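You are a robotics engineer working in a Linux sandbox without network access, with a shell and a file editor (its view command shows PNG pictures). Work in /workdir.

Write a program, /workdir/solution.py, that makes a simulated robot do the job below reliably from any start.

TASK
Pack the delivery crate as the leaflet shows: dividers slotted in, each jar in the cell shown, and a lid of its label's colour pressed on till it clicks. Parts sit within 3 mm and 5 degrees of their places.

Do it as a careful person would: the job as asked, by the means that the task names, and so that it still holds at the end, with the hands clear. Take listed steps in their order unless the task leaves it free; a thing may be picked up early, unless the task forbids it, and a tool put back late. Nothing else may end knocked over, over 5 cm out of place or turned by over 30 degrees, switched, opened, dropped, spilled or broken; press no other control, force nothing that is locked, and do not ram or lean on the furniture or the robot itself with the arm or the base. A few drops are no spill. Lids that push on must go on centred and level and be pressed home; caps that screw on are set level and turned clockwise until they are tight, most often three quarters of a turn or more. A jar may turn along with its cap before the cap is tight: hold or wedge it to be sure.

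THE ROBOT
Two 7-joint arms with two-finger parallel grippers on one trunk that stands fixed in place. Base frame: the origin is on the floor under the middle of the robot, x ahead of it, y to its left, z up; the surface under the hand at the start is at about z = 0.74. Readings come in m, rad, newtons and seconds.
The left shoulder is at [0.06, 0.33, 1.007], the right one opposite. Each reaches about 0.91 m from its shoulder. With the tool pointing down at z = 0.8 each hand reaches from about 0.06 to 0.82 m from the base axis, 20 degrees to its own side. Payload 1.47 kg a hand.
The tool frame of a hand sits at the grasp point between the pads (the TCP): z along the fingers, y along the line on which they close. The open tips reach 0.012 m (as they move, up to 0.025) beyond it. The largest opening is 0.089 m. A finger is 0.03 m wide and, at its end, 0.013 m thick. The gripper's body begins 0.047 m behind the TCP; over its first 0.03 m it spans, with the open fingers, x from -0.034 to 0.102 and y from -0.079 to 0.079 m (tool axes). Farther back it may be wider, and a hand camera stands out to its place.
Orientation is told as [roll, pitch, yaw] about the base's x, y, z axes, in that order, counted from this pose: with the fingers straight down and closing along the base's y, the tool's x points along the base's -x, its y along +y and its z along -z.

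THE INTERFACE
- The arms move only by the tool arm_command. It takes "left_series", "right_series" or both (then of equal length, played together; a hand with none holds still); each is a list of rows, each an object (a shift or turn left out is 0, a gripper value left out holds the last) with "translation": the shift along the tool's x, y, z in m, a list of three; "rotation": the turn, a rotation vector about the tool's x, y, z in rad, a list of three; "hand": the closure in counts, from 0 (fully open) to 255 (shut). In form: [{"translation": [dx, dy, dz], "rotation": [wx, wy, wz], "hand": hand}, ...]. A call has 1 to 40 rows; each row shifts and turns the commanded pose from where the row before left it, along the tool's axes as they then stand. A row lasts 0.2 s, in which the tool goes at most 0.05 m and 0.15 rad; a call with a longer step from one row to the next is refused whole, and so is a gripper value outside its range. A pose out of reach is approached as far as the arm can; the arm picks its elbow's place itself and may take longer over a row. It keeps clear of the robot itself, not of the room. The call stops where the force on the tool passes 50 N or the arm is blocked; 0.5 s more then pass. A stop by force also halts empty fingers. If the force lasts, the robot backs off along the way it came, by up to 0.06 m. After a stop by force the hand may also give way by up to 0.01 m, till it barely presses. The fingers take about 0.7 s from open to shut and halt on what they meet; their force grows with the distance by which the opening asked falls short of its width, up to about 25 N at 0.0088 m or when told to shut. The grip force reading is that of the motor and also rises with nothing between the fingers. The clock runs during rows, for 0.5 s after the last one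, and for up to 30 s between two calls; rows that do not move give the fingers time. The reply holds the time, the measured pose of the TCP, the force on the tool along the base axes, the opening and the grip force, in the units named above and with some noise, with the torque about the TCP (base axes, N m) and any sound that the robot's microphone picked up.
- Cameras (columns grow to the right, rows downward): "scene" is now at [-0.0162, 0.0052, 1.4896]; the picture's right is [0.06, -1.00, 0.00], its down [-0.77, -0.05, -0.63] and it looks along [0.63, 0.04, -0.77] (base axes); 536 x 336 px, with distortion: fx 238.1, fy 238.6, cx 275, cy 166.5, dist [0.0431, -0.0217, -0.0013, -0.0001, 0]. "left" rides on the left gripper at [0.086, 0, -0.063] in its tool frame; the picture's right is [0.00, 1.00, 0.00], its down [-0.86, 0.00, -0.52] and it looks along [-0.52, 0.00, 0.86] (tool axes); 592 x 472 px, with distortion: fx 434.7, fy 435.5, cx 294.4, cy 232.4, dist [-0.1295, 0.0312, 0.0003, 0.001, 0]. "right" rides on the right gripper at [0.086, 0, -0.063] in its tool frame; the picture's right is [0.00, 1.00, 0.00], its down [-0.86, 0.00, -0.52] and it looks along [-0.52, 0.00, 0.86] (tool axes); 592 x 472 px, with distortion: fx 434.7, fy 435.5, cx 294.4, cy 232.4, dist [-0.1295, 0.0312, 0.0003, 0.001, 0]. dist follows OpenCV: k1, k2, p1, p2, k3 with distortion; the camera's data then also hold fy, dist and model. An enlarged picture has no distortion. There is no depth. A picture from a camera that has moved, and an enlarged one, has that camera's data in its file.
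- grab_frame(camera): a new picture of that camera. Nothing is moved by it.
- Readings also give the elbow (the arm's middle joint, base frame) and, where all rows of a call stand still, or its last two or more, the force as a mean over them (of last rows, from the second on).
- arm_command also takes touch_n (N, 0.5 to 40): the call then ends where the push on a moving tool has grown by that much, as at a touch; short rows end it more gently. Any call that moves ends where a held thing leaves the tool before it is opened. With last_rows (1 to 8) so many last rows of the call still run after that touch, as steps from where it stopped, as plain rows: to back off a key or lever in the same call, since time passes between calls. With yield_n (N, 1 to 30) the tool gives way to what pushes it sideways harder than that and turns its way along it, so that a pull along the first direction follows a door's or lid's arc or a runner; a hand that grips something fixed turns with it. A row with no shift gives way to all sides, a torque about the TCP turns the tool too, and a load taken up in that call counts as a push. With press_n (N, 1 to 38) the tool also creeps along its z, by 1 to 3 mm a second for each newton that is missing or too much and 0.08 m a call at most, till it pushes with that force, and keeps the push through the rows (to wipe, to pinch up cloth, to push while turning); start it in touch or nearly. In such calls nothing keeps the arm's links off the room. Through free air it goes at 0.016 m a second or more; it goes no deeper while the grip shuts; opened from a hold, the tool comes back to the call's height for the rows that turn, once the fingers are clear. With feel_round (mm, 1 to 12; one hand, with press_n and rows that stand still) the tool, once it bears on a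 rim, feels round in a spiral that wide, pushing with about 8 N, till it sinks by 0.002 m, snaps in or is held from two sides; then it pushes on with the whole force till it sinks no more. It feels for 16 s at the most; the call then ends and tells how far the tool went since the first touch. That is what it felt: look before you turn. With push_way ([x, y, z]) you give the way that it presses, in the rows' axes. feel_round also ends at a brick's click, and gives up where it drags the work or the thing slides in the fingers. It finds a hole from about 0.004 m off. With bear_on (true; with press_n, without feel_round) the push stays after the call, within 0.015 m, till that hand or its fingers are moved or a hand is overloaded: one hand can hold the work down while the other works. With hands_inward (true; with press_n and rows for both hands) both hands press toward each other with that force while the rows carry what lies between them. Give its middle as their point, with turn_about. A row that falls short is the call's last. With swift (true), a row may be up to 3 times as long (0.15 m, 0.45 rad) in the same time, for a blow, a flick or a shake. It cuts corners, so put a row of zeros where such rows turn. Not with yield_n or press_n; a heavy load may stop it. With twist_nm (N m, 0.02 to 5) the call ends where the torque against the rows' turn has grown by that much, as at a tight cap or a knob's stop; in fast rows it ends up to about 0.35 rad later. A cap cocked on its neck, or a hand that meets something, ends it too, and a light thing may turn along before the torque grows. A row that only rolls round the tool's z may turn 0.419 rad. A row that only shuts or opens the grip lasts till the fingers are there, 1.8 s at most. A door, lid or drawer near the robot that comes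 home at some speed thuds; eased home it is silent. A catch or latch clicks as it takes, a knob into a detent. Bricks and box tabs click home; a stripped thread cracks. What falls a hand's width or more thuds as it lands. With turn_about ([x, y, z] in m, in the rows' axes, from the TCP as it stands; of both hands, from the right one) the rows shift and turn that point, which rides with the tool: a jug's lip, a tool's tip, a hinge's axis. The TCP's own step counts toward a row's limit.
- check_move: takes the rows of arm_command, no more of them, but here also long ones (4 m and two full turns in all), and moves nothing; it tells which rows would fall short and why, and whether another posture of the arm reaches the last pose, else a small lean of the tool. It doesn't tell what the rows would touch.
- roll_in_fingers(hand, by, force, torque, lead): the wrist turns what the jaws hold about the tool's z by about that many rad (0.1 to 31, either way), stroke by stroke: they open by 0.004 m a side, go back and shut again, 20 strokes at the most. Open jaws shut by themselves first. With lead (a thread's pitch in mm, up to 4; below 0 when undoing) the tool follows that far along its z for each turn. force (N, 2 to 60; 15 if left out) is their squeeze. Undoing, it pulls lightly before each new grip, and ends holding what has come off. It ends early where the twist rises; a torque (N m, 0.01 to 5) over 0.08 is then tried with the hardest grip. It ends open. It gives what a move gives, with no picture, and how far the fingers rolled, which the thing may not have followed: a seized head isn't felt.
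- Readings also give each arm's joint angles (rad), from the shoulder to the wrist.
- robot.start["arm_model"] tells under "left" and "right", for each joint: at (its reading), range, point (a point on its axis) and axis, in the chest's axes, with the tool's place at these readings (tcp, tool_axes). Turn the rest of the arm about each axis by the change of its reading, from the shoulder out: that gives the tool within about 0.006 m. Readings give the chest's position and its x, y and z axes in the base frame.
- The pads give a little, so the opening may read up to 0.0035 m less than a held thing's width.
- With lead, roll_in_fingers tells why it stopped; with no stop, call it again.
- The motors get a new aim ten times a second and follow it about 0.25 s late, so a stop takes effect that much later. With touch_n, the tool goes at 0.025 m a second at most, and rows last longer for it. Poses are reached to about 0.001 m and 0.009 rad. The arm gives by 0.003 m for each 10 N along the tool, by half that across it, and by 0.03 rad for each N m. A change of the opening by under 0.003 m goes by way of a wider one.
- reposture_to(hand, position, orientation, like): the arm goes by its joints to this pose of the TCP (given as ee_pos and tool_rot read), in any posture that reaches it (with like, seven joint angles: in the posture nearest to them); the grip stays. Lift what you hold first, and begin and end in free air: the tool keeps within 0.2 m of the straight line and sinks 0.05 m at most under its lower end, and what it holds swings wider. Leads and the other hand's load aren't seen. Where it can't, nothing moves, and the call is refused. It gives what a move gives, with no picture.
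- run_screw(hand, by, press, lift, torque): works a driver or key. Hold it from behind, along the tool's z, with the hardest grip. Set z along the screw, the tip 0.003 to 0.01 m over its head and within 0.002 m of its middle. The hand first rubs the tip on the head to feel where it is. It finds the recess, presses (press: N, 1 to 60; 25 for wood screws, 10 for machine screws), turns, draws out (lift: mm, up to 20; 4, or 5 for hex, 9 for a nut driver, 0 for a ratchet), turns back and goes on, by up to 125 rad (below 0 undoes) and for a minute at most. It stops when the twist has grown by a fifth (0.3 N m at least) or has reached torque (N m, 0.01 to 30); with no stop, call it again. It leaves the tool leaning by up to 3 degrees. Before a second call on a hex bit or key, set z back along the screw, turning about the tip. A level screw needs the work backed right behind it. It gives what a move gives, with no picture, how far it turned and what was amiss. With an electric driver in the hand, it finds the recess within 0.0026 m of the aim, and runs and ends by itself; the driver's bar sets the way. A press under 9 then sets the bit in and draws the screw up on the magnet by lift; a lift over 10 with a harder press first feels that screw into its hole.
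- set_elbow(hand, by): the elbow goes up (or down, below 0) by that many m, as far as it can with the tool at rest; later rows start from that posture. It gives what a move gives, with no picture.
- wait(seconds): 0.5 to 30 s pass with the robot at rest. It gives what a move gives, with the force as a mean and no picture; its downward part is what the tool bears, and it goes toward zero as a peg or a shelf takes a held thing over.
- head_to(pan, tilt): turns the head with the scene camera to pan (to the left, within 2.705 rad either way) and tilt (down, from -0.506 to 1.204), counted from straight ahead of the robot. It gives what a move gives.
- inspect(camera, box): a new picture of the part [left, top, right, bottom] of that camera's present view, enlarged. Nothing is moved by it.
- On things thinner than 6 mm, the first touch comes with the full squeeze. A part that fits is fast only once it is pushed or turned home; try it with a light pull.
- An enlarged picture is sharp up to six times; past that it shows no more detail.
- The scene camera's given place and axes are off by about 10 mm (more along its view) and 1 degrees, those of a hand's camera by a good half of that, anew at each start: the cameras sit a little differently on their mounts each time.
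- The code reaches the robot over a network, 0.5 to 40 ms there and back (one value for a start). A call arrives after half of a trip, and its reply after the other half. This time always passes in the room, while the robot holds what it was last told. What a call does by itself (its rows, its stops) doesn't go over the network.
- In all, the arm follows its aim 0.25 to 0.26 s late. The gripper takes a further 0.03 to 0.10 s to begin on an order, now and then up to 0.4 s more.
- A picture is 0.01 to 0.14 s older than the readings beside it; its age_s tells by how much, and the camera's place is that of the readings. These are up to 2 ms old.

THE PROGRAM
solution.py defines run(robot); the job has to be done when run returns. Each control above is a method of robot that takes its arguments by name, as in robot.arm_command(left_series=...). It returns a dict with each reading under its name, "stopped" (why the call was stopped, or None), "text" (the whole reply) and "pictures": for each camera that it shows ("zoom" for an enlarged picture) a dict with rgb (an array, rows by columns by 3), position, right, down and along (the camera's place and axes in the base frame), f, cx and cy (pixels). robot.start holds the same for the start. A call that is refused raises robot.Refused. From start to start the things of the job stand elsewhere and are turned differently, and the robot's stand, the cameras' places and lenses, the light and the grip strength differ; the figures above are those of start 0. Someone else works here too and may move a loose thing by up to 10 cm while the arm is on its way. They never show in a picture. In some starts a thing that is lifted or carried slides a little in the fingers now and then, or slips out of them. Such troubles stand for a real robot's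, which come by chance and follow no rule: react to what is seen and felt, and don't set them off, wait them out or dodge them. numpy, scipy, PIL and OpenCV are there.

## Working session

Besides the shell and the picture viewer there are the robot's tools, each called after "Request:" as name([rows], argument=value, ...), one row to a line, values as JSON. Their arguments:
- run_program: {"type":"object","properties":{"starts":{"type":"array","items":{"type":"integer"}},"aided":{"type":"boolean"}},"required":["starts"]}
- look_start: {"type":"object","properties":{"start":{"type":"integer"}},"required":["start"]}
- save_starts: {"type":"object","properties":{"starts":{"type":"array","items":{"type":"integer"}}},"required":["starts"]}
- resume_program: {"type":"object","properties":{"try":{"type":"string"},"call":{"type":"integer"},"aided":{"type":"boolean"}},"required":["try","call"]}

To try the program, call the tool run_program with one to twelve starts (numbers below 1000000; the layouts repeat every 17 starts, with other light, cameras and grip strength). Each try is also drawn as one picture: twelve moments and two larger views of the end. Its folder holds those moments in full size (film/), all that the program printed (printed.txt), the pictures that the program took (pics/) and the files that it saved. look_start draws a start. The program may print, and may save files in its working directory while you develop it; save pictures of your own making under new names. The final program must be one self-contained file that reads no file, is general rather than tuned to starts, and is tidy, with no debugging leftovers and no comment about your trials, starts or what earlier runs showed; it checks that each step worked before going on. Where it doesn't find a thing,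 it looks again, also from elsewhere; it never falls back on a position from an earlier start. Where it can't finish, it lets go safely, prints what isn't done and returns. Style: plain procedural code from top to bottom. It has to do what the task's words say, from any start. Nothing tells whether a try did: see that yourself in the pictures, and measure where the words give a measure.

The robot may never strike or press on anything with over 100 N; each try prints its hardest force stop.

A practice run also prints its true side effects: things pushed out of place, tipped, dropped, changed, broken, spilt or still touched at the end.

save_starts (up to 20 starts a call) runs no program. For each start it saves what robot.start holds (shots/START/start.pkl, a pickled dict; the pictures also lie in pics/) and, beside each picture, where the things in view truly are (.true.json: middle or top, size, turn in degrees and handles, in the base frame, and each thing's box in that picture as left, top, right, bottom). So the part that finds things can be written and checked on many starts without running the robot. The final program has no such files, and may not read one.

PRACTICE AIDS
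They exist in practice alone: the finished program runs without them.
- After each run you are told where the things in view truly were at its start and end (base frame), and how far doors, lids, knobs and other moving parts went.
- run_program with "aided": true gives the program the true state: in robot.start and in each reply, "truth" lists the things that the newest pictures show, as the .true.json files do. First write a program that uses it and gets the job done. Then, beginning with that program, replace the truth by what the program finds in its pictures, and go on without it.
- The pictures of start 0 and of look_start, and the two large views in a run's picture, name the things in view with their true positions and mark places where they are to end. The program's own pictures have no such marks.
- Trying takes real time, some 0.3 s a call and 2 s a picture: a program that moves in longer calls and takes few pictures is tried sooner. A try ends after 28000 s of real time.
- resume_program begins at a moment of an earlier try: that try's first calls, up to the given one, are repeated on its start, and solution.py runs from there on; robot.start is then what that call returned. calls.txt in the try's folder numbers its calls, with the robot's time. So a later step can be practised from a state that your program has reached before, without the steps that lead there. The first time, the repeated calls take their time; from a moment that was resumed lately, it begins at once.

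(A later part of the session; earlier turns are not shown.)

```bash
cd /workdir && cat src/40_find.py src/45_plan.py
```

```text
# ---------------------------------------------------------------- finding things

def best_overlays(image, grid, yaws, pattern, z):
    """A few distinct level poses at which a pattern, a function of a thing's own x and y, agrees best with an image of a grid."""
    cell = grid[0, 1, 0] - grid[0, 0, 0]
    u, v = np.meshgrid(*[np.arange(-85, 86) * cell] * 2)
    found, kept = [], []
    for yaw in yaws * DEG:
        kernel = pattern(u * np.cos(yaw) + v * np.sin(yaw), v * np.cos(yaw) - u * np.sin(yaw)).astype(np.float32)
        score = cv2.filter2D(image, -1, kernel, borderType=cv2.BORDER_CONSTANT)
        row, column = np.unravel_index(score.argmax(), score.shape)
        found.append((score.max(), flat(*grid[row, column, :2], z, yaw)))
    for _, pose in sorted(found, key=lambda entry: -entry[0]):
        if all(apart(pose, other) > 0.012 or abs(wrap(yaw_of(pose) - yaw_of(other), np.pi)) > 7 * DEG for other in kept):
            kept.append(pose)
    return kept[:4]


def best_fitting(view, name, shape, guesses, far, spread, gap):
    """Of the fits near some guessed poses, the one with the greatest share of edges, and that share."""
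    tries = []
    for guess in guesses:
        pose = best_match([view], name, shape, guess, around(guess, far, 0.0015, np.arange(-3, 3.1, 1) * DEG), gap=gap)
        pose, shares = refit([view], name, shape, pose, spread, reaches=(2.5 * gap, 2, 1.5))
        tries.append((pose, shares[0]))
    return max(tries, key=lambda one: one[1])


def find_crate(view):
    """The crate's pose up to half a turn, from its bright rim, and the share of its edges that fit."""
    def rim(x, y):
        return np.abs(np.minimum(CRATE_L / 2 - np.abs(x), CRATE_W / 2 - np.abs(y)) - 0.0035) < 0.0035

    grid = level_grid((0.2, -0.5), (0.95, 0.5), 0.002, TABLE + CRATE_H)
    pixels = project(view, grid)
    warm = sample(view["rgb"][..., 0] - view["rgb"][..., 2], pixels).clip(0)
    ridge = np.tanh(4 * (warm / (cv2.GaussianBlur(warm, (0, 0), 4) + 0.3 * warm.mean()) - 0.8)) * in_picture(view, pixels)
    guesses = best_overlays(ridge - cv2.GaussianBlur(ridge, (0, 0), 5), grid, np.arange(-180, 0, 2), rim, TABLE)
    pose, share = best_fitting(view, "wood", crate_shape, guesses, 0.009, [0.01, 0.01, 0.01, 0.02, 0.02, 0.03], 1.5)
    return flat(pose[0, 3], pose[1, 3], TABLE, yaw_of(pose)), share


def find_tray(view, hand):
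    """The pose of the pale tray on a hand's side, and the share of its edges that fit."""
    def border(x, y):
        depth = np.minimum(TRAY_L / 2 - np.abs(x), TRAY_W / 2 - np.abs(y))
        return np.sign(depth) * (np.abs(depth) < 0.015)

    grid = level_grid((0.2, min(0, SIDE[hand] * 0.7)), (0.95, max(0, SIDE[hand] * 0.7)), 0.003, TABLE + TRAY_H)
    pixels = project(view, grid)
    red, _, blue = np.moveaxis(sample(view["rgb"], pixels), -1, 0)
    pale = np.tanh(blue / np.percentile(blue, 80)) * np.clip(blue / (red + 0.01), 0, 0.7) * in_picture(view, pixels)
    guesses = best_overlays(pale, grid, np.arange(-30, 31, 1.5), border, TABLE)
    return best_fitting(view, "glass", tray_shape, guesses[:2], 0.016, ON_TABLE, 1.5)


def match_crate(view, crate, far):
    """The crate's pose as one uncalibrated view shows it, and the share of its edges that fit."""
    rough = best_match([view], "wood", crate_shape, crate, around(crate, far, 0.003, np.arange(-3, 3.1, 1.5) * DEG), gap=2.5)
    sight, tries = unit(view["pose"][:3, 3] - rough[:3, 3]), []
    for nearer in np.linspace(-1, 1, 9) * (0.052 if view["camera"] == "scene" else 0.024):
        pose = shifted(rough, nearer * sight)
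        pose = best_match([view], "wood", crate_shape, pose, around(pose, 0.008, 0.001, (-0.7 * DEG, 0, 0.7 * DEG)), gap=1.2)
        pose, shares = refit([view], "wood", crate_shape, pose, [0.005, 0.005, 0.005, 0.012, 0.012, 0.02], reaches=(4, 3, 2, 1.5))
        tries.append((pose, shares[0]))
    return max(tries, key=lambda one: one[1])


def calibrate(views, crate):
    """Fits the crate's pose and the cameras' mounting errors together; returns the pose and each view's share."""
    cameras = sorted({view["camera"] for view in views})
    spread = [0.02, 0.02, 0.00005, 0.05]
    for camera in cameras:
        spread += [0.008, 0.008, 0.02] + [0.012] * 3 if camera == "scene" else [0.005, 0.005, 0.01] + [0.008] * 3

    def placed(view):
        at = 4 + 6 * cameras.index(view["camera"])
        return lambda x: (shifted(crate, x[:3]) @ flat(0, 0, 0, x[3]), eye_of(view, x[at:at + 6]))

    # Each view is first matched by itself; the common start is what agrees best with them all.
    marks = np.array([(x * CRATE_L / 2, y * CRATE_W / 2, CRATE_H) for x in (-1, 0, 1) for y in (-1, 1)])
    goals = []
    for view in views:
        pose, share = match_crate(view, crate, 0.036)
        if share > 0.75:
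            goals.append((view, project(view, apply(pose, marks))))

    def misses(x):
        parts = [(project(view, apply(placed(view)(x)[0], marks), placed(view)(x)[1]) - goal).ravel() for view, goal in goals]
        return np.concatenate(parts + [0.5 * x / spread])

    start = optimize.least_squares(misses, np.zeros(len(spread)), x_scale=spread, loss="soft_l1").x
    x, shares = fit([(view, "wood", crate_shape, placed(view), ()) for view in views], spread, (3, 2, 1.5), start)
    for k, camera in enumerate(cameras):
        known["mount"][camera] = x[4 + 6 * k:10 + 6 * k]
    return placed(views[0])(x)[0], shares


def dots_on_front(views, crate):
    """How red the two dots are on the crate's side at -y, in the view that shows them best."""
    spots = apply(crate, [(s * 0.086 + x, -CRATE_W / 2, 0.019) for s in (-1, 1) for x in (-0.004, 0, 0.004)])
    best = 0.0
    for view in views:
        pixels, eye = project(view, spots), eye_of(view)[:3, 3]
        seen = in_picture(view, pixels) & ~hidden(spots, eye, hands_in(view))
        if seen.any() and unit(eye - crate[:3, 3] + CRATE_W / 2 * crate[:3, 1]) @ crate[:3, 1] < -0.1:
            best = max(best, sample(channel(view, "red"), pixels[seen]).mean())
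    return best


def rack_places(rack):
    """The dividers' kinds and poses in the rack, from the long one's pose."""
    return [("short divider" if k else "long divider", rack @ frame((0, k * RACK_PITCH, 0))) for k in range(4)]


def rack_shape(eye):
    places, edges = rack_places(np.eye(4)), []
    for kind, pose in places:
        part = KINDS[kind]["shape"](eye - pose[:3, 3])
        part[:, :3] += pose[:3, 3]
        others = [one for other, at in places if at is not pose for one in KINDS[other]["boxes"](at)]
        edges.append(part[(part[:, 2] > 0.016) & ~hidden(part[:, :3], eye, others)])
    return np.vstack(edges)


def find_rack(view):
    """The long divider's pose in the full rack and the share of the dividers' edges that fit."""
    def outline(x, y):
        depth = np.maximum(np.minimum(LONG / 2 - np.abs(x), np.minimum(y + 0.02, 0.012 - y)),
                           np.minimum(SHORT / 2 - np.abs(x), np.minimum(y, 3 * RACK_PITCH + 0.012 - y)))
        return (depth > 0) - 0.7 * ((depth <= 0) & (depth > -0.012))

    grid = level_grid((0.3, -0.5), (1.0, 0.5), 0.003, TABLE + RACK_FLOOR + HIGH - 0.01)
    pixels = project(view, grid)
    board = sample(channel(view, "board"), pixels) * in_picture(view, pixels)
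    guesses = best_overlays(board, grid, np.arange(-135, -44, 3), outline, TABLE + RACK_FLOOR)
    return best_fitting(view, "any", rack_shape, guesses, 0.012, [0.005, 0.005, 0.001, 0.003, 0.003, 0.02], 1.0)


def round_scores(view, kind, places, blockers):
    """How well the outline of a standing jar or lid shows at each place, by colour."""
    eye = eye_of(view)
    middles = places + UP * ROUND[kind]["seen"]
    way = eye[:3, 3] - middles
    seen = in_picture(view, project(view, middles), 12)
    seen[seen] = ~hidden(middles[seen], eye[:3, 3], hands_in(view) + list(blockers))
    if kind == "jar":
        seen &= np.hypot(way[:, 0], way[:, 1]) > 0.25 * way[:, 2] + JAR_R
    edges = ROUND[kind]["shape"](np.array([0.15, 0, 0.2]))[::3]
    pairs = np.stack([edges[:, :3] + side * 0.0035 * edges[:, 6:9] for side in (1, -1)])
    facing = unit(way[seen] * (1, 1, 0))[:, None, None]
    pixels = project(view, places[seen, None, None] + pairs[..., :1] * facing + pairs[..., 1:2] * np.cross(UP, facing) + pairs[..., 2:] * UP)
    scores = np.zeros((len(COLOURS), len(places)))
    for row, colour in zip(scores, COLOURS):
        inside, outside = np.moveaxis(sample(channel(view, colour), pixels), 1, 0)
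        clear = np.tanh(np.minimum(inside - outside, 3 * inside - 0.06) / (0.04 + 0.5 * inside.clip(0)))
        row[seen] = np.sort(clear, 1)[:, :int(0.7 * len(edges))].mean(1)
    return scores


def find_round(views, kind, z, blockers):
    """The jars or lids that the views show standing at a level, as (score, colour, pose), clearest first."""
    grid = level_grid((0.33, -0.7), (1.03, 0.7), 0.003, z)
    maps = np.max([round_scores(view, kind, grid.reshape(-1, 3), blockers) for view in views], 0).reshape(-1, *grid.shape[:2])
    found = []
    for colour, row, column in np.argwhere((maps == ndimage.maximum_filter(maps, (1, 9, 9))) & (maps > 0.35)):
        found.append((maps[colour, row, column], COLOURS[colour], frame(grid[row, column])))
    kept = []
    for entry in sorted(found, key=lambda entry: -entry[0]):
        if all(apart(entry[2], other[2]) > 0.045 for other in kept):
            kept.append(entry)
    return kept


def find_plan(view):
    """The colours of the leaflet's eight discs, back row first and from the left, and the leaflet's pose; or None."""
    discs = []
    for colour, level in zip(COLOURS, (0.25, 0.21, 0.11, 0.11)):
        mask = cv2.morphologyEx((channel(view, colour) > level).astype(np.uint8), cv2.MORPH_OPEN, np.ones((3, 3)))
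        _, _, stats, middles = cv2.connectedComponentsWithStats(mask)
        discs += [(area, colour, middle) for (_, _, wide, high, area), middle in zip(stats[1:], middles[1:])
                  if area > 30 and 0.6 < area / (wide * high) < 0.92 and 0.6 < wide / high < 1.7]
    discs = sorted(discs, key=lambda disc: -disc[0])[:24]
    middles, areas = np.array([disc[2] for disc in discs]), np.array([disc[0] for disc in discs])
    lattice = np.array([(column, row) for row in range(2) for column in range(4)], float)
    for a, b, c in itertools.permutations(range(len(discs)), 3):
        along, down = (middles[b] - middles[a]) / 3, middles[c] - middles[a]
        pitch = np.linalg.norm(along)
        if along[0] < 0.8 * pitch or down[1] < 0.5 * pitch or np.linalg.norm(down) > 1.3 * pitch:
            continue
        gaps = np.linalg.norm((middles[a] + lattice @ [along, down])[:, None] - middles, axis=2)
        chosen = gaps.argmin(1)
        if gaps.min(1).max() < 0.2 * pitch and areas[chosen].min() > max(0.6 * areas[chosen].max(), 0.25 * pitch ** 2):
            return [discs[k][1] for k in chosen], leaflet_at(view, middles[chosen])
    return None


def leaflet_at(view, discs):
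    """The leaflet's pose, with z up its leaning sheet, from the pixels of its plan's discs."""
    rows = [on_level(view, pixels, TABLE + 0.002 + (PLAN_UP + up * PLAN_PITCH) * np.cos(LEAFLET_LEAN))
            for pixels, up in ((discs[:4], 0.5), (discs[4:], -0.5))]
    along = sum(row[3] - row[0] for row in rows)
    axes = rot(UP * np.arctan2(along[1], along[0])) @ rot((-LEAFLET_LEAN, 0, 0))
    return frame(np.mean(rows, (0, 1)), axes) @ frame((-PLAN_ASIDE, 0, -PLAN_UP))


# ---------------------------------------------------------------- choosing poses for the hands

def rim_points(length, width, z, corner=0.0):
    corners = [(-length / 2, -width / 2, z), (length / 2, -width / 2, z), (length / 2, width / 2, z), (-length / 2, width / 2, z)]
    points = np.vstack([line(a, b, UP, 0.005, 0)[:, :3] for a, b in zip(corners, corners[1:] + corners)])
    inner = np.array([length / 2 - corner, width / 2 - corner, z])
    core = np.clip(points, -inner, inner)
    return core + corner * unit(points - core)


def round_points(radius, high):
    rings = [(radius, z) for z in np.linspace(0, high, int(high / 0.012) + 2)] + [(radius / 2, 0), (radius / 2, high)]
    return np.vstack([arc(r, z, 0, 2 * np.pi, 0, 0, int(1200 * r))[:, :3] for r, z in rings])


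def divider_kind(length, tips):
    boxes = functools.partial(divider_boxes, length)
    return {"boxes": boxes, "points": points_in(boxes(np.eye(4)), 0.009), "shape": divider_shape(length),
            "size": (length, THICK, HIGH), "tips": tips, "lean": 45}


def round_kind(radius, high, shape, tips, lean):
    return {"boxes": functools.partial(round_boxes, radius, high), "points": round_points(radius, high), "shape": shape,
            "size": (2 * radius, 2 * radius, high), "tips": tips, "lean": lean}


# For each kind of thing: the boxes that may hide what is behind it, and points on it that the hands keep clear of.
# For the parts also: their shape in pictures, their size, the height of the finger tips above their foot,
# and how far the hand may lean while putting them in place.
KINDS = {
    "long divider": divider_kind(LONG, 0.016),
    "short divider": divider_kind(SHORT, 0.018),
    "jar": round_kind(JAR_R, JAR_H, band_shape, 0.048, 15),
    "lid": round_kind(LID_R, LID_H, lid_shape, 0.002, 20),
    "crate": {"boxes": crate_boxes,
              "points": np.vstack([rim_points(CRATE_L - inset, CRATE_W - inset, z)
                                   for inset in (0, 2 * (WALL + LINER)) for z in (CRATE_H / 2, CRATE_H)])},
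    "tray": {"boxes": lambda pose: [],
             "points": np.vstack([rim_points(TRAY_L - inset, TRAY_W - inset, TRAY_H, 0.015) for inset in (0, 0.012)])},
    "rack": {"boxes": lambda pose: [], "points": points_in(rack_boxes(np.eye(4)), 0.011)},
    "leaflet": {"boxes": leaflet_boxes, "points": points_in(leaflet_boxes(np.eye(4)), 0.012)},
}


def obstacles(near, skip):
    """Points on the known things round a pose, and where the fingers have met something."""
    points = [apply(thing["pose"], KINDS[thing["kind"]]["points"]) for thing in known["things"] if thing is not skip]
    points = np.vstack(points + known["felt"])
    return points[np.linalg.norm(points[:, :2] - near[:2, 3], axis=1) < 0.35]


def clearance(tool, points, width, shut=None):
    """How far a hand stays from the nearest of the points, up to ROOM; below zero if it meets them or the table."""
    near, least = apply(inverse(tool), points), ROOM
    near = near[(np.abs(near[:, :2]) < 0.115).all(1)]
    for k, (pose, half) in enumerate(hand_boxes(np.eye(4), width, shut=shut)):
        # The finger tips come down gently and may graze what a part rests on.
        middle = pose[:3, 3] - UP * (0.002 if k >= 4 else 0)
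        if apply(tool, middle)[2] - np.abs(tool[2, :3]) @ half < TABLE + (0 if k >= 4 else ROOM):
            return -1.0
        beyond = np.abs(near - middle) - half
        least = np.min(np.linalg.norm(beyond.clip(0), axis=1) + beyond.max(1).clip(None, 0), initial=least)
    return least


def tool_at(place, yaw, lean=0.0):
    """A tool pose. Its camera lies opposite to the yaw's heading; a lean tips the fingers towards the camera."""
    return frame(place, rot(UP * yaw) @ DOWN @ rot((0, lean, 0)))


def tip_and_yaw(hand, tool):
    """A tool's turn, split into the tipping of its axis and the yaw that the wrist has wound up."""
    axis = np.cross(-UP, tool[:3, 2])
    tip = unit(axis) * tipping(tool)
    middle = SIDE[hand] * 160 * DEG
    return tip, middle + wrap(yaw_of(rot(-tip) @ tool[:3, :3] @ DOWN) - middle)


def tipping(tool):
    """The angle between a tool's axis and straight down."""
    return np.pi - tilt_of(tool)


def stretch(hand, tool):
    """How far the arm's wrist is from its shoulder with the tool at a pose."""
    way = apply(tool, (0, 0, -0.247)) - SHOULDER[hand]
    along = way @ tool[:3, 2]
    return np.hypot(along, np.sqrt(way @ way - along ** 2) - 0.076)


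def best_tool(hand, options, thing, width, shut=None, rise=RISE, yaw=None):
    """Of (cost, tool) options, the one that is cheap, clear of other things and in reach, also when raised.

    Returns its merit and the tool; the tool is None if no option will do.
    """
    points, best = obstacles(options[0][1], thing), (-np.inf, None)
    for cost, tool in options:
        wound = tip_and_yaw(hand, tool)[1]
        reach = max(stretch(hand, shifted(tool, UP * up)) for up in (0, rise))
        cost += 0.003 * reach + 0.0004 * abs(wound - (SIDE[hand] * 135 * DEG if yaw is None else yaw))
        if ROOM - cost > best[0] and 0.25 < reach < 0.638 and abs(SIDE[hand] * wound - 160 * DEG) < 135 * DEG:
            room = clearance(tool, points, width, shut)
            if room > 0.001 and room - cost > best[0]:
                best = (room - cost, tool)
    return best


def to_take(width):
    """The fingers' opening for going round a thing of this width."""
    return max(width + 0.012, 0.022)


def to_leave(width):
    """The fingers' opening for drawing off it."""
    return max(width + 0.009, 0.016)


def turns_of(kind):
    """The turns about its own z that leave a part as it is."""
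    return np.arange(0, 360, 7.5 if kind in ROUND else 180) * DEG


def stance(kind, pose):
    """How a part lies: "standing", "upside down" or "lying", a frame under it whose z points up through it, and
    its size along that frame's axes."""
    length, thick, high = KINDS[kind]["size"]
    pose = upright(pose) if tilt_of(pose) < 6 * DEG else pose
    rising = pose[2, :3]
    if abs(rising[2]) > (np.cos(50 * DEG) if kind in ROUND else abs(rising[1])):
        name, x, z, size = "standing" if rising[2] > 0 else "upside down", (1, 0, 0), UP * np.sign(rising[2]), (length, thick, high)
    elif kind in ROUND:
        name, x, z, size = "lying", UP, unit(rising * (1, 1, 0)), (high, thick, length)
    else:
        name, x, z, size = "lying", (1, 0, 0), unit(rising * (0, 1, 0)), (length, high, thick)
    return name, pose @ frame(UP * high / 2 - z * size[2] / 2, np.c_[x, np.cross(z, x), z]), size


def grasps(kind, pose, lean, anyhow=False):
    """The (cost, tool) options that would grip a part at a pose.

    A part that does not stand is taken near an end, which leaves room for the other hand.
    With anyhow, a divider may also be taken at other places and less deeply.
    """
    name, base, (length, width, high) = stance(kind, pose)
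    tips = 0.001 + high / 10 if name == "lying" else KINDS[kind]["tips"]
    end, options = max(length / 2 - 0.023, 0), []
    for turn in (0, np.pi) if name == "lying" else turns_of(kind):
        if kind in DIVIDERS and name != "standing":
            places = [(0, np.array((s * end, 0, 0))) for s in (-1, 1)]
        elif name == "lying":
            places = [(0, np.array((-end, 0, 0)))]
        else:
            places = [(0, heading(turn) * (0.033 if kind == "short divider" else -min(0.008, 0.025 * np.sin(lean))))]
        if anyhow and kind in DIVIDERS:
            others = (0.085, end, end + 0.016) if kind == "long divider" else (end, end + 0.016)
            places += [(0.005, np.array((s * x, 0, 0))) for x in others for s in (-1, 1)]
            places += [(cost + 0.002, place + UP * 0.012) for cost, place in places if name != "lying"]
        for cost, place in places:
            tool = base @ tool_at(place + UP * (tips + 0.015 * np.sin(lean)), turn, lean) @ frame(-UP * finger_reach(width))
            options.append((cost + 0.008 * tipping(tool), tool))
    return options


def choose_grasp(thing, goal=None):
    """The merit, hand and tool pose of the best grasp with which the thing can also be put at the goal."""
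    kind, best = thing["kind"], (-np.inf, None, None)
    name, _, (_, width, _) = stance(kind, thing["pose"])
    if goal is not None and name != "standing":
        return best
    for lean in np.arange(0, 61 if goal is None else KINDS[kind]["lean"] + 1, 5) * DEG:
        taking = grasps(kind, thing["pose"], lean, goal is None)
        for hand in SIDE:
            # A divider that lies flat is best passed on with its upper edge towards the other hand.
            options = [(cost + 0.004 * (SIDE[hand] * tool[:3, 1] @ thing["pose"][:3, 2] < -0.5), tool) for cost, tool in taking]
            merit, tool = best_tool(hand, options, thing, to_take(width), width)
            if goal is not None and merit + ROOM > best[0]:
                merit += best_tool(hand, grasps(kind, goal, lean), thing, to_leave(width), width, goal_rise(goal))[0]
            elif goal is not None:
                continue
            if merit > best[0]:
                best = (merit, hand, tool)
    return best


def goal_rise(goal):
    """How far above a goal the thing for it is carried."""
    return max(TABLE + RISE - goal[2, 3], 0.04)


def choose_placing(goal):
    """The tool pose that sets the held thing at a goal, turned as suits the hand; None if there is none."""
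    hand, thing, hold, width = (known["held"][key] for key in ("hand", "thing", "hold", "width"))
    options = [(0, goal @ flat(0, 0, 0, turn) @ inverse(hold)) for turn in turns_of(thing["kind"])]
    if tipping(options[0][1]) > 70 * DEG:
        return None
    return best_tool(hand, options, thing, to_leave(width), width, goal_rise(goal), tip_and_yaw(hand, tool_of(hand))[1])[1]


def choose_meeting():
    """The poses at which the holding hand offers its part in the air and the other hand takes it as if it stood."""
    giver, thing, hold, width = (known["held"][key] for key in ("hand", "thing", "hold", "width"))
    kind, standing = thing["kind"], frame(UP * 2 * TABLE)
    giving, middle = standing @ inverse(hold), standing @ frame(UP * KINDS[kind]["size"][2] / 2)
    points = points_in(hand_boxes(giving, to_take(width), shut=width), 0.008)
    across, best = KINDS[kind]["size"][1], (-np.inf, None, None)
    for lean in (0, 10 * DEG, 20 * DEG):
        for cost, taking in grasps(kind, standing, lean)[::3 if kind in ROUND else 1]:
            room = clearance(taking, points, to_take(across) + 0.006, across)
            # The hands come from their own sides, and the pair may be rolled about the line between them.
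            between = unit(apply(giving, -UP * 0.5) - apply(taking, -UP * 0.5)) * SIDE[giver]
            aside = unit(np.cross(between, (0.6, 0.7, 0.4)))
            facing = inverse(frame(middle[:3, 3], np.c_[aside, between, np.cross(aside, between)]))
            for roll in np.arange(0, 360 if room > 0.002 else 0, 15) * DEG:
                tools = [frame(MEETING, rot((0, roll, 0))) @ facing @ tool for tool in (giving, taking)]
                merit = room - cost + sum(best_tool(hand, [(0.01 * tipping(tool), tool)], thing, width, rise=0)[0]
                                          for hand, tool in zip((giver, OTHER[giver]), tools))
                if merit > best[0]:
                    best = (merit, *tools)
    return best[1:]


def choose_pusher(thing, way, far):
    """The hand and tool pose that would push a part along a way with the side of the shut finger tips; or None."""
    own = apply(thing["pose"], KINDS[thing["kind"]]["points"])
    middle, low, top = own.mean(0), own[:, 2].min(), own[:, 2].max()
    in_line = own[np.abs((own - middle) @ np.cross(UP, way)) < 0.018]
    last = in_line[(in_line @ way).argmin()]
    behind = middle + way * ((last - middle) @ way - 0.021)
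    ahead, options = obstacles(thing["pose"], thing), []
    for z, (turn, lean) in itertools.product(np.linspace(low + 0.003, top - 0.0025, 5), ((np.pi, 0), (0, 0), (0, 0.25), (0, 0.5))):
        tool = tool_at((*behind[:2], z + 0.015 * np.sin(lean)), np.arctan2(way[1], way[0]) + turn, lean) @ frame(-UP * finger_reach(0))
        if z < low + 0.035 and all(clearance(shifted(tool, way * step), ahead, 0) > 0.001 for step in np.arange(0.02, far + 0.02, 0.02)):
            options.append((0.02 * lean + 0.3 * (z - low), tool))
    if not options:
        return None
    (_, tool), hand = max(((best_tool(hand, options, None, 0), hand) for hand in SIDE), key=lambda option: option[0][0])
    return None if tool is None else (hand, tool)


def choose_shove(thing):
    """The way, distance, hand and tool pose of a push that brings a part to where it can be gripped, or else into the open."""
    pose, own = thing["pose"], apply(thing["pose"], KINDS[thing["kind"]]["points"])
    others = obstacles(pose, thing)
    others, outline = others[others[:, 2] > own[:, 2].min() + 0.002, :2], spatial.KDTree(own[:, :2])

    def crowding(shift, within):
        return np.exp(-(outline.query(others - shift[:2], distance_upper_bound=3 * within)[0] / within) ** 2).sum()

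    ways = [heading(yaw_of(pose) + turn * DEG) for turn in range(0, 360, 15 if thing["kind"] in ROUND else 90)]
    ways.sort(key=lambda way: crowding(0.025 * way, 0.015))
    fallback = None
    try:
        for far in (0.015, 0.03, 0.05, 0.07, 0.1, 0.13):
            ways = [way for way in ways if crowding(far * way, 0.004) < 1.2 * crowding(0 * way, 0.004) + 2 and (own + far * way)[:, 0].mean() > 0.42]
            for way in ways[:8]:
                thing["pose"] = pose
                pusher = choose_pusher(thing, way, far + 0.01)
                if pusher is not None:
                    thing["pose"] = shifted(pose, far * way)
                    if choose_grasp(thing)[1] is not None:
                        return way, far + 0.01, *pusher
                    if far <= 0.05 and (fallback is None or far > fallback[1]):
                        fallback = (way, far, *pusher)
    finally:
        thing["pose"] = pose
    if fallback is None:
        raise Trouble(f"there is no way to grip the {thing['kind']}")
    return fallback


def viewpoint(hand, target, yaw, lean, distance):
    """A tool pose whose camera has the target in the part of its picture that the fingers leave free."""
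    tool = tool_at((0, 0, 0), SIDE[hand] * yaw * DEG, lean * DEG)
    return shifted(tool, target - apply(tool, CAMERA_AT + distance * np.array([-np.sin(24 * DEG), 0, np.cos(24 * DEG)])))


def choose_viewpoint(hand, thing, yaw):
    """A tool pose from which the hand's camera sees a thing aslant, with as little as may be in the way."""
    target = thing["pose"][:3, 3] + UP * (ROUND[thing["kind"]]["seen"] if thing["kind"] in ROUND else HIGH)
    blockers, options = solids(thing["pose"], thing), []
    for turn, (lean, distance, cost) in itertools.product(range(30, 300, 15), ((-12, 0.25, 0), (0, 0.25, 0.002), (62, 0.31, 0.004))):
        tool = viewpoint(hand, target, turn, lean, distance)
        eye = apply(tool, CAMERA_AT)
        near = target + [JAR_R * heading(np.arctan2(*(eye - target)[1::-1]) + aside) - UP * 0.005 for aside in (-0.9, 0, 0.9)]
        options.append((cost + 0.006 * hidden(near, eye, blockers).mean(), tool))
    return best_tool(hand, options, None, WIDE_OPEN, rise=0, yaw=yaw)[1]
```

```bash
cd /workdir && cat src/50_motion.py src/60_track.py src/62_stray.py
```

```text
# ---------------------------------------------------------------- moving

def tool_of(hand):
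    return tool_in(known["reading"], hand)


def rows_along(hand, poses, step=0.04):
    """The rows that lead from pose to pose in straight lines."""
    rows = []
    for a, b in zip(poses, poses[1:]):
        (tip_a, yaw_a), (tip_b, yaw_b) = tip_and_yaw(hand, a), tip_and_yaw(hand, b)
        turn = np.hypot(np.linalg.norm(tip_b - tip_a), yaw_b - yaw_a)
        count = int(max(np.linalg.norm(b[:3, 3] - a[:3, 3]) / step, turn / 0.135)) + 1
        last = a
        for share in np.arange(1, count + 1) / count:
            now = frame(a[:3, 3] + share * (b[:3, 3] - a[:3, 3]),
                        rot(tip_a + share * (tip_b - tip_a)) @ rot(UP * (yaw_a + share * (yaw_b - yaw_a))) @ DOWN)
            change = inverse(last) @ now
            rows.append({"translation": change[:3, 3].tolist(), "rotation": rotvec(change[:3, :3]).tolist()})
            last = now
    return rows


def rows_by(hand, shift, step):
    """The rows of a straight shift, given in the base's axes."""
    count = int(np.linalg.norm(shift) / step) + 1
    return [{"translation": (np.asarray(shift) @ tool_of(hand)[:3, :3] / count).tolist()} for _ in range(count)]


def rest(count):
    return [{} for _ in range(count)]


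def take_reading(reading):
    """Notes a reply and returns why its call stopped, or None. Raises Trouble if the held thing is gone."""
    known["reading"] = reading
    known["heard"] += str(reading.get("heard", ""))
    if known["held"]:
        hand, thing = known["held"]["hand"], known["held"]["thing"]
        if reading[hand + "_width"] < 0.5 * known["held"]["width"] or "left the tool" in (reading["stopped"] or ""):
            log('SLIP', thing["kind"], six(held_pose()), st(hand))  #dev
            thing.update(pose=flat(*held_pose()[:2, 3], TABLE), astray=True)
            known["held"] = None
            raise Trouble("it slipped out of the fingers")
    return reading["stopped"]


def holds(hand):
    return known["held"] is not None and known["held"]["hand"] == hand


def held_pose():
    return tool_of(known["held"]["hand"]) @ known["held"]["hold"]


def play(robot, hand, rows, **options):
    for first in range(0, len(rows), 40):
        stopped = take_reading(robot.arm_command(**{hand + "_series": rows[first:first + 40]}, **options))
        if stopped:
            return stopped
    return None


def move(robot, hand, *poses, step=0.04):
    """Goes through free air to the last of the poses."""
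    def arrived():
        miss = inverse(tool_of(hand)) @ poses[-1]
        return np.linalg.norm(miss[:3, 3]) < 0.003 and np.linalg.norm(rotvec(miss[:3, :3])) < 0.03

    stopped = play(robot, hand, rows_along(hand, (tool_of(hand),) + poses, step) + rest(3))
    if not stopped and not arrived():
        stopped = play(robot, hand, rest(4))
    for raise_elbow in (False, True):
        if not stopped and not arrived():
            log('  short', diff(tool_of(hand), poses[-1]), known["reading"][hand + "_joint angles"])  #dev
            if raise_elbow:
                take_reading(robot.set_elbow(hand=hand, by=0.2))
            stopped = play(robot, hand, rows_along(hand, (tool_of(hand), poses[-1]), step / 2) + rest(4))
    if stopped or not arrived():
        raise Stuck(f"the {hand} arm did not arrive")


def reposture(robot, hand, tool, like):
    offset = known["offset"][hand]
    angles = Rotation.from_matrix(rot(-offset[3:]) @ tool[:3, :3] @ DOWN).as_euler("xyz")
    try:
        take_reading(robot.reposture_to(hand=hand, position=(tool[:3, 3] - offset[:3]).tolist(),
                                        orientation=angles.tolist(), like=list(like)))
    except robot.Refused:
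        log('  refused')  #dev
        move(robot, hand, tool)


def settle(robot, hand, goal, near=0.0005, tries=4):
    """Brings the tool, which is in free air and close by, as near to a pose as the arm's smallest steps allow."""
    aim = goal
    for _ in range(tries):
        reposture(robot, hand, aim, known["reading"][hand + "_joint angles"])
        miss = tool_of(hand) @ inverse(goal)
        turn = rotvec(miss[:3, :3])
        if apart(tool_of(hand), goal) < near and abs(turn[2]) < 6 * near:
            return
        aim = frame(goal[:3, 3], rot(-0.5 * turn) @ aim[:3, :3])


def feel_to(robot, hand, place, force, step):
    """Goes gently to a place, and tells whether it touched something on the way."""
    return bool(play(robot, hand, rows_by(hand, place - tool_of(hand)[:3, 3], step) + rest(1), touch_n=force))


def lower(robot, hand, z, force, step):
    """Goes gently straight down to a height, and tells whether it touched something on the way."""
    place = tool_of(hand)[:3, 3]
    return place[2] > z and feel_to(robot, hand, np.r_[place[:2], z], force, step)


def lift(robot, hand, by):
    """Raises the tool, gently at first."""
    start = min(by, 0.03)
    if play(robot, hand, rows_by(hand, UP * start, 0.006) + rows_by(hand, UP * (by - start), 0.025) + rest(1)):
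        raise Trouble(f"the {hand} hand caught on something")


def set_opening(robot, hand, width):
    counts = np.interp(width, [0, 0.012, 0.026, 0.047, 0.068, WIDE_OPEN], [255, 220, 180, 120, 60, 0])
    play(robot, hand, [{"hand": int(counts)}] + rest(2))
    return known["reading"][hand + "_width"]


def look(robot, camera, window=None):
    if window is None:
        picture = robot.grab_frame(camera=camera)["pictures"][camera]
    else:
        picture = robot.inspect(camera=camera, box=[int(side) for side in window])["pictures"]["zoom"]
    return make_view(picture, camera, known["reading"])


def zoom(robot, low, high):
    """The scene camera's enlarged picture of a box in the room."""
    pixels = project(known["scene"], np.array(list(itertools.product(*zip(low, high)))))
    return look(robot, "scene", np.r_[np.maximum(pixels.min(0), 0), np.minimum(pixels.max(0), known["scene"]["rgb"].shape[1::-1])])


def park_pose(hand):
    """A place out of the other hand's way and out of the scene camera's view; with a load, over the table."""
    return tool_at((0.47, SIDE[hand] * 0.43, 0.93) if holds(hand) else (0.30, SIDE[hand] * 0.52, 1.05), SIDE[hand] * 90 * DEG)


def travel(robot, hand, goal):
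    """Goes to a pose over the tops of all things, and only straight out and back near the leaflet."""
    if apart(goal, park_pose(hand)) > 0.02:
        park(robot, OTHER[hand])
    start = tool_of(hand)
    way = [shifted(pose, (0.62 - pose[0, 3], 0, max(0, 0.93 - pose[2, 3]))) for pose in (start, goal) if pose[0, 3] > 0.7]
    move(robot, hand, *way, goal)


def park(robot, *hands):
    """Takes hands to their parking places, where an arm that has wound itself up gets its elbow up again."""
    for hand in hands:
        pose = frame(park_pose(hand)[:3, 3], (tool_of(hand) if holds(hand) else park_pose(hand))[:3, :3])
        stuck = False
        if apart(tool_of(hand), pose) > 0.02:
            try:
                travel(robot, hand, pose)
            except Stuck:
                stuck = True
                play(robot, hand, rows_by(hand, UP * max(1.0 - tool_of(hand)[2, 3], 0), 0.02))
        joints = np.array(known["reading"][hand + "_joint angles"])
        if stuck or joints[5] < 0 or (not holds(hand) and np.abs(joints - ELBOW_UP).max() > 0.8):
            reposture(robot, hand, shifted(pose, UP * max(1.0 - pose[2, 3], 0)), ELBOW_UP)


# ---------------------------------------------------------------- keeping track of things
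# A thing is a dict with its kind and pose, its colour if it has one, and its place in the crate once it is packed.
# A part that has fallen or is not where it was is marked as astray.

def things_of(*kinds):
    return [thing for thing in known["things"] if thing["kind"] in kinds]


def loose(kind, colour=None):
    return [thing for thing in things_of(kind) if thing.get("colour") == colour and "place" not in thing]


def is_held(thing):
    return known["held"] is not None and known["held"]["thing"] is thing


def boxes_of(thing):
    return [] if thing.get("astray") else KINDS[thing["kind"]]["boxes"](held_pose() if is_held(thing) else thing["pose"])


def solids(near, skip=None):
    """The boxes of the known things round a pose, which may hide what is there."""
    return [one for thing in known["things"] if thing is not skip and (near is None or is_held(thing) or apart(thing["pose"], near) < 0.2)
            for one in boxes_of(thing)]


def move_crate(pose):
    """Notes the crate's new pose; what is packed goes with it."""
    change = pose @ inverse(known["crate"]["pose"])
    for thing in known["things"]:
        if thing is known["crate"] or "place" in thing:
            thing["pose"] = change @ thing["pose"]


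def refit_crate(views):
    """Follows a small shift of the crate; the views must show it about where it was."""
    crate = known["crate"]
    pose, shares = follow(views, "wood", crate_shape, crate["pose"], ON_TABLE, solids(crate["pose"], crate),
                          around(crate["pose"], 0.012, 0.002), 1.5)
    log('  crate', diff(pose, crate["pose"])[[0, 1, 5]], np.array(shares))  #dev
    if max(shares) < 0.55:
        raise Trouble("the crate is not where it was")
    move_crate(pose)


def seek_crate(view):
    """Finds the crate again, wherever it has been moved."""
    try:
        refit_crate([view])
    except Trouble:
        pose, before = find_crate(view)[0], known["crate"]["pose"]
        move_crate(pose @ flat(0, 0, 0, 0 if pose[:3, 0] @ before[:3, 0] > 0 else np.pi))
        log('  CRATE NOW', six(known["crate"]["pose"]))  #dev
        refit_crate([view])


def refit_trays(views):
    """Measures the trays' rims more finely where the views show enough of them."""
    for tray in things_of("tray"):
        pose, shares = refit(views, "glass", tray_shape, tray["pose"], ON_TABLE, solids(None), (8, 4, 2, 1.5))
        if max(shares) > 0.5:
            log('  tray', diff(pose, tray["pose"])[[0, 1, 5]], np.array(shares))  #dev
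            tray["pose"] = pose


def refit_thing(views, thing, search=0.012):
    """Measures a standing part; the views must show it about where it was."""
    kind, pose, packed = thing["kind"], thing["pose"], "place" in thing
    name, shape, blockers = thing.get("colour", "any"), KINDS[kind]["shape"], solids(pose, thing)
    if kind in ROUND:
        if packed and kind == "jar":
            # In the crate's shade the shiny label loses its colour.
            name, shape = "glass", jar_shape
        tilt = 0.05 if kind == "lid" and not packed else 1e-4
        spread = [0.004, 0.004, 1e-4 if packed else 0.002, tilt, tilt, 1e-4]
    else:
        spread, search = [0.002, 0.002, 0.0002, 0.003, 0.004 if packed else 0.001, 0.01], 0.003
    pose, shares = follow(views, name, shape, pose, spread, blockers, around(pose, search, search / 14), 1.2 if name == "glass" else 2.5)
    log('  thing', kind, diff(pose, thing["pose"]), np.array(shares), 'z %.1f' % (pose[2, 3] * 1e3))  #dev
    if max(shares) < (0.3 if kind == "jar" else 0.5 if kind == "lid" or views[0]["camera"] in SIDE else 0.72):
        raise Trouble(f"the {kind} is not where it was")
    thing["pose"] = pose


def refit_held(views):
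    """Measures how the held thing sits in the fingers, between which it may have slid or swung."""
    held = known["held"]
    thing, tool = held["thing"], tool_of(held["hand"])
    pose, pads = tool @ held["hold"], tool @ frame(UP * 0.012)
    name, shape, blockers = thing.get("colour", "any"), KINDS[thing["kind"]]["shape"], solids(pose, thing)
    steps = np.arange(-0.014, 0.0141, 0.001)
    slid = [pads @ frame((x, 0, z), rot((0, turn, 0))) @ inverse(pads) @ pose
            for x in steps for z in steps for turn in np.arange(-20, 21, 2) * DEG]
    best = follow(views, name, shape, pose, [0.003, 0.0003, 0.003, 0.002, 0.03, 0.003], blockers, slid, 2.0, pads)
    log('  held', six(inverse(pose) @ best[0]), np.array(best[1]))  #dev
    if max(best[1]) < 0.3:
        raise Trouble(f"the {thing['kind']} cannot be made out in the fingers")
    held["hold"] = inverse(tool) @ best[0]


def misplacement(thing):
    """How far a packed thing is from its place, and by what angle it is tilted or turned."""
    miss = inverse(known["crate"]["pose"] @ thing["place"]) @ thing["pose"]
    turn = 0 if thing["kind"] in ROUND else abs(wrap(yaw_of(miss), np.pi))
    return np.linalg.norm(miss[:3, 3]), max(tilt_of(miss), turn)


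def note_rack(view):
    """Follows the rack and the dividers that stand in it; one that does not is astray."""
    rack = things_of("rack")[0]
    waiting = [thing for kind in DIVIDERS for thing in loose(kind) if not thing.get("astray")]
    if waiting:
        first = waiting[0]
        shape, others = KINDS[first["kind"]]["shape"], solids(first["pose"], first)
        if refit([view], "any", shape, first["pose"], ON_TABLE, others)[1][0] < 0.72:
            moves = [pose @ inverse(rack["pose"]) for pose in around(rack["pose"], 0.11, 0.002, np.arange(-6, 7, 3) * DEG)]
            scores = sum(match_scores([view], "any", KINDS[thing["kind"]]["shape"], thing["pose"], moves @ thing["pose"],
                                      solids(thing["pose"], thing), 1.0) for thing in waiting)
            log('  rack moved?', six(moves[scores.argmax()]), scores.max() / len(waiting))  #dev
            if len(waiting) > 1 and scores.max() > 0.5 * len(waiting):
                for thing in waiting + [rack]:
                    thing["pose"] = moves[scores.argmax()] @ thing["pose"]
    for thing in waiting:
        try:
            refit_thing([view], thing)
        except Trouble:
            thing["astray"] = True


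def note_round(views):
    """Notes the loose jars and lids that the views show standing, in place of those known before."""
    before = [thing for thing in things_of(*ROUND) if "place" not in thing and not thing.get("astray")]
    known["things"] = [thing for thing in known["things"] if not any(thing is old for old in before)]
    crate = known["crate"]["pose"]
    blockers = solids(None) + [box(crate, (-CRATE_L / 2, -CRATE_W / 2, 0), (CRATE_L / 2, CRATE_W / 2, CRATE_FLOOR + 0.002))]
    for kind, least in (("lid", 0.7), ("jar", 0.35)):
        found = [entry for entry in find_round(views, kind, TABLE + TRAY_FLOOR / 2, blockers) if entry[0] > least]
        # One that is where it was comes before one that is new.
        found.sort(key=lambda entry: not any(apart(entry[2], old["pose"]) < 0.012 for old in before))
        for score, colour, pose in found:
            same = [thing for thing in things_of(kind) if thing["colour"] == colour]
            log('  found', kind, colour, '%.2f' % score, six(pose)[:2], len(same))  #dev
            if len(same) < 2 and all(apart(pose, thing["pose"]) > 0.04 for thing in things_of(*ROUND) if not thing.get("astray")):
                known["things"].append({"kind": kind, "colour": colour, "pose": pose})


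# ---------------------------------------------------------------- finding a part that has gone astray

def covered(view, boxes):
    """Which pixels the boxes cover."""
    mask, eye = np.zeros(view["rgb"].shape[:2], np.uint8), eye_of(view)
    for one in boxes:
        corners = points_in([one], 10)
        if apply(inverse(eye), corners)[:, 2].min() > 0.01:
            cv2.fillConvexPoly(mask, cv2.convexHull(project(view, corners).round().astype(np.int32)), 1)
    return cv2.dilate(mask, np.ones((5, 5))) > 0


def evidence(view, thing):
    """How much each pixel's colour speaks for a part being there, from -1 to 1. Where other things are, it says little."""
    colour = thing.get("colour")
    if colour is None:
        image = (channel(view, "board") - 0.25) / 0.2
    else:
        image = (channel(view, colour + " tint") - (0.12 if colour in ("red", "yellow") else 0.05)) / 0.03
    image = image.clip(-1, 1)
    for other in known["things"]:
        if other is not thing:
            alike = other["kind"] in ("leaflet", "jar") or (other["kind"] != "crate" and other.get("colour") == colour)
            cover = covered(view, boxes_of(other))
            image[cover] = image[cover].clip(-0.3, 0.2 if alike else 1)
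    image[covered(view, hands_in(view))] = 0
    return image


def stray_places(views, thing):
    """The places on the table where the views show a patch of a part's colour that no known thing accounts for."""
    places, face = [], np.prod(sorted(KINDS[thing["kind"]]["size"])[1:])
    for view in views:
        patches = cv2.morphologyEx((evidence(view, thing) > 0.5).astype(np.uint8), cv2.MORPH_OPEN, np.ones((3, 3)))
        _, _, stats, middles = cv2.connectedComponentsWithStats(cv2.morphologyEx(patches, cv2.MORPH_CLOSE, np.ones((7, 7))))
        for area, place in zip(stats[1:, 4], on_level(view, middles, TABLE + 0.03)[1:]):
            area = area * np.sum((place - eye_of(view)[:3, 3]) ** 2) / view["focal"].prod()
            if 0.06 * face < area < 1.5 * face and 0.33 < place[0] < 0.95 and abs(place[1]) < 0.68:
                places.append(flat(*place[:2], TABLE))
    return places


def skin_of(kind):
    """Points on a part's coloured surface, counted from its middle, and their outward normals scaled by area."""
    length, _, high = KINDS[kind]["size"]
    if kind in DIVIDERS:
        grid = level_grid((0.007 - length / 2, 0.0035 - high / 2), (length / 2, high / 2), 0.007, 0)[:, ::2].reshape(-1, 3)
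        faces = [(grid[:, [0, 2, 1]] + (0, s * THICK / 2, 0), (0, s * 0.014 * 0.007, 0)) for s in (-1, 1)]
        faces += [(grid[:int(length / 0.014 + 0.5)] * (1, 0, 0) + s * UP * high / 2, s * UP * 0.014 * THICK) for s in (-1, 1)]
    else:
        ring = arc(1, 0, 0, 2 * np.pi, 0, 0, 21)[1:, :3]
        levels, deep = (np.linspace(BAND_LOW, BAND_HIGH, 9)[1::2], 0.0075) if kind == "jar" else ([LID_H / 2], LID_H)
        faces = [(ring * length / 2 + UP * (z - high / 2), ring * deep * length * np.pi / 20) for z in levels]
        if kind == "lid":
            faces += [(ring * LID_R * share ** 0.5 + s * UP * high / 2, s * UP * np.pi * LID_R ** 2 / 40)
                      for share in (0.25, 0.75) for s in (-1, 1)]
    return np.vstack([points for points, _ in faces]), np.vstack([np.broadcast_to(normal, points.shape) for points, normal in faces])


def rough_pose(views, thing):
    """The pose, any way round, in which a part covers most of its colour: the best of a crowd of guesses that narrows down."""
    points, normals = skin_of(thing["kind"])
    images, chance = [evidence(view, thing) for view in views], np.random.default_rng(0)
    places = chance.uniform((-0.06, -0.06, 0), (0.06, 0.06, 0.1), (6000, 3)) + (*thing["pose"][:2, 3], TABLE)
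    turns = Rotation.random(len(places), chance)
    for spread in np.geomspace(0.012, 0.0006, 14):
        axes, score = turns.as_matrix(), 0
        skin = points @ axes.transpose(0, 2, 1) + places[:, None]
        for view, image in zip(views, images):
            shown = (np.einsum("kij,ki->kj", axes, unit(eye_of(view)[:3, 3] - places)) @ normals.T).clip(0)
            pixels = project(view, skin)
            score += (shown * in_picture(view, pixels) * sample(cv2.GaussianBlur(image, (0, 0), 400 * spread), pixels)).sum(1)
        best = np.argsort(-score + (skin[..., 2].min(1) < TABLE - 0.004))[:100]
        chosen, stir = np.repeat(best, 12), spread * (np.arange(1200) % 12 > 0)[:, None]
        places = places[chosen] + stir * chance.normal(size=(1200, 3))
        turns = Rotation.from_rotvec(30 * stir * chance.normal(size=(1200, 3))) * turns[chosen]
    return frame(places[0], turns[0].as_matrix()) @ frame(-UP * KINDS[thing["kind"]]["size"][2] / 2)


def find_stray(views, thing):
    """Measures a part that lies any way round near its last pose."""
    kind, rough = thing["kind"], rough_pose(views, thing)
    name, shape, blockers = thing.get("colour", "any"), KINDS[kind]["shape"], solids(rough, thing)
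    middle = frame(UP * (ROUND[kind]["seen"] if kind in ROUND else HIGH / 2))
    tries = []
    for turn in (0, np.pi):
        pose = rough @ middle @ frame(axes=rot((turn, 0, 0))) @ inverse(middle)
        pose, shares = refit(views, name, shape, pose, [0.003] * 3 + [0.1] * 3, blockers, (8, 6, 4, 2, 1.5), pose @ middle)
        # Which end is up shows in a divider's notches, a jar's rim and a lid's hollow.
        if kind == "lid":
            sign = 0.35 if pose[2, 2] > 0 else match_scores(views, "wood", hollow_shape, pose, [pose], blockers, 2.0)[0]
        elif kind == "jar":
            sign = match_scores(views, "glass", jar_shape, pose, [pose], blockers, 1.2)[0]
        else:
            sign = np.mean(shares)
        log('  stray', kind, six(pose), np.array(shares), '%.2f' % sign)  #dev
        tries.append((sign, np.mean(shares), pose))
    _, share, pose = max(tries, key=lambda one: one[0])
    points = apply(pose, KINDS[kind]["points"])
    inside = np.any([(np.abs(apply(inverse(at), points)) < half + 0.002).all(1) for at, half in solids(None, thing)], 0)
    if share < 0.4 or inside.mean() > 0.4:
        raise Trouble(f"the {kind} is not to be found")
    thing["pose"] = pose
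```

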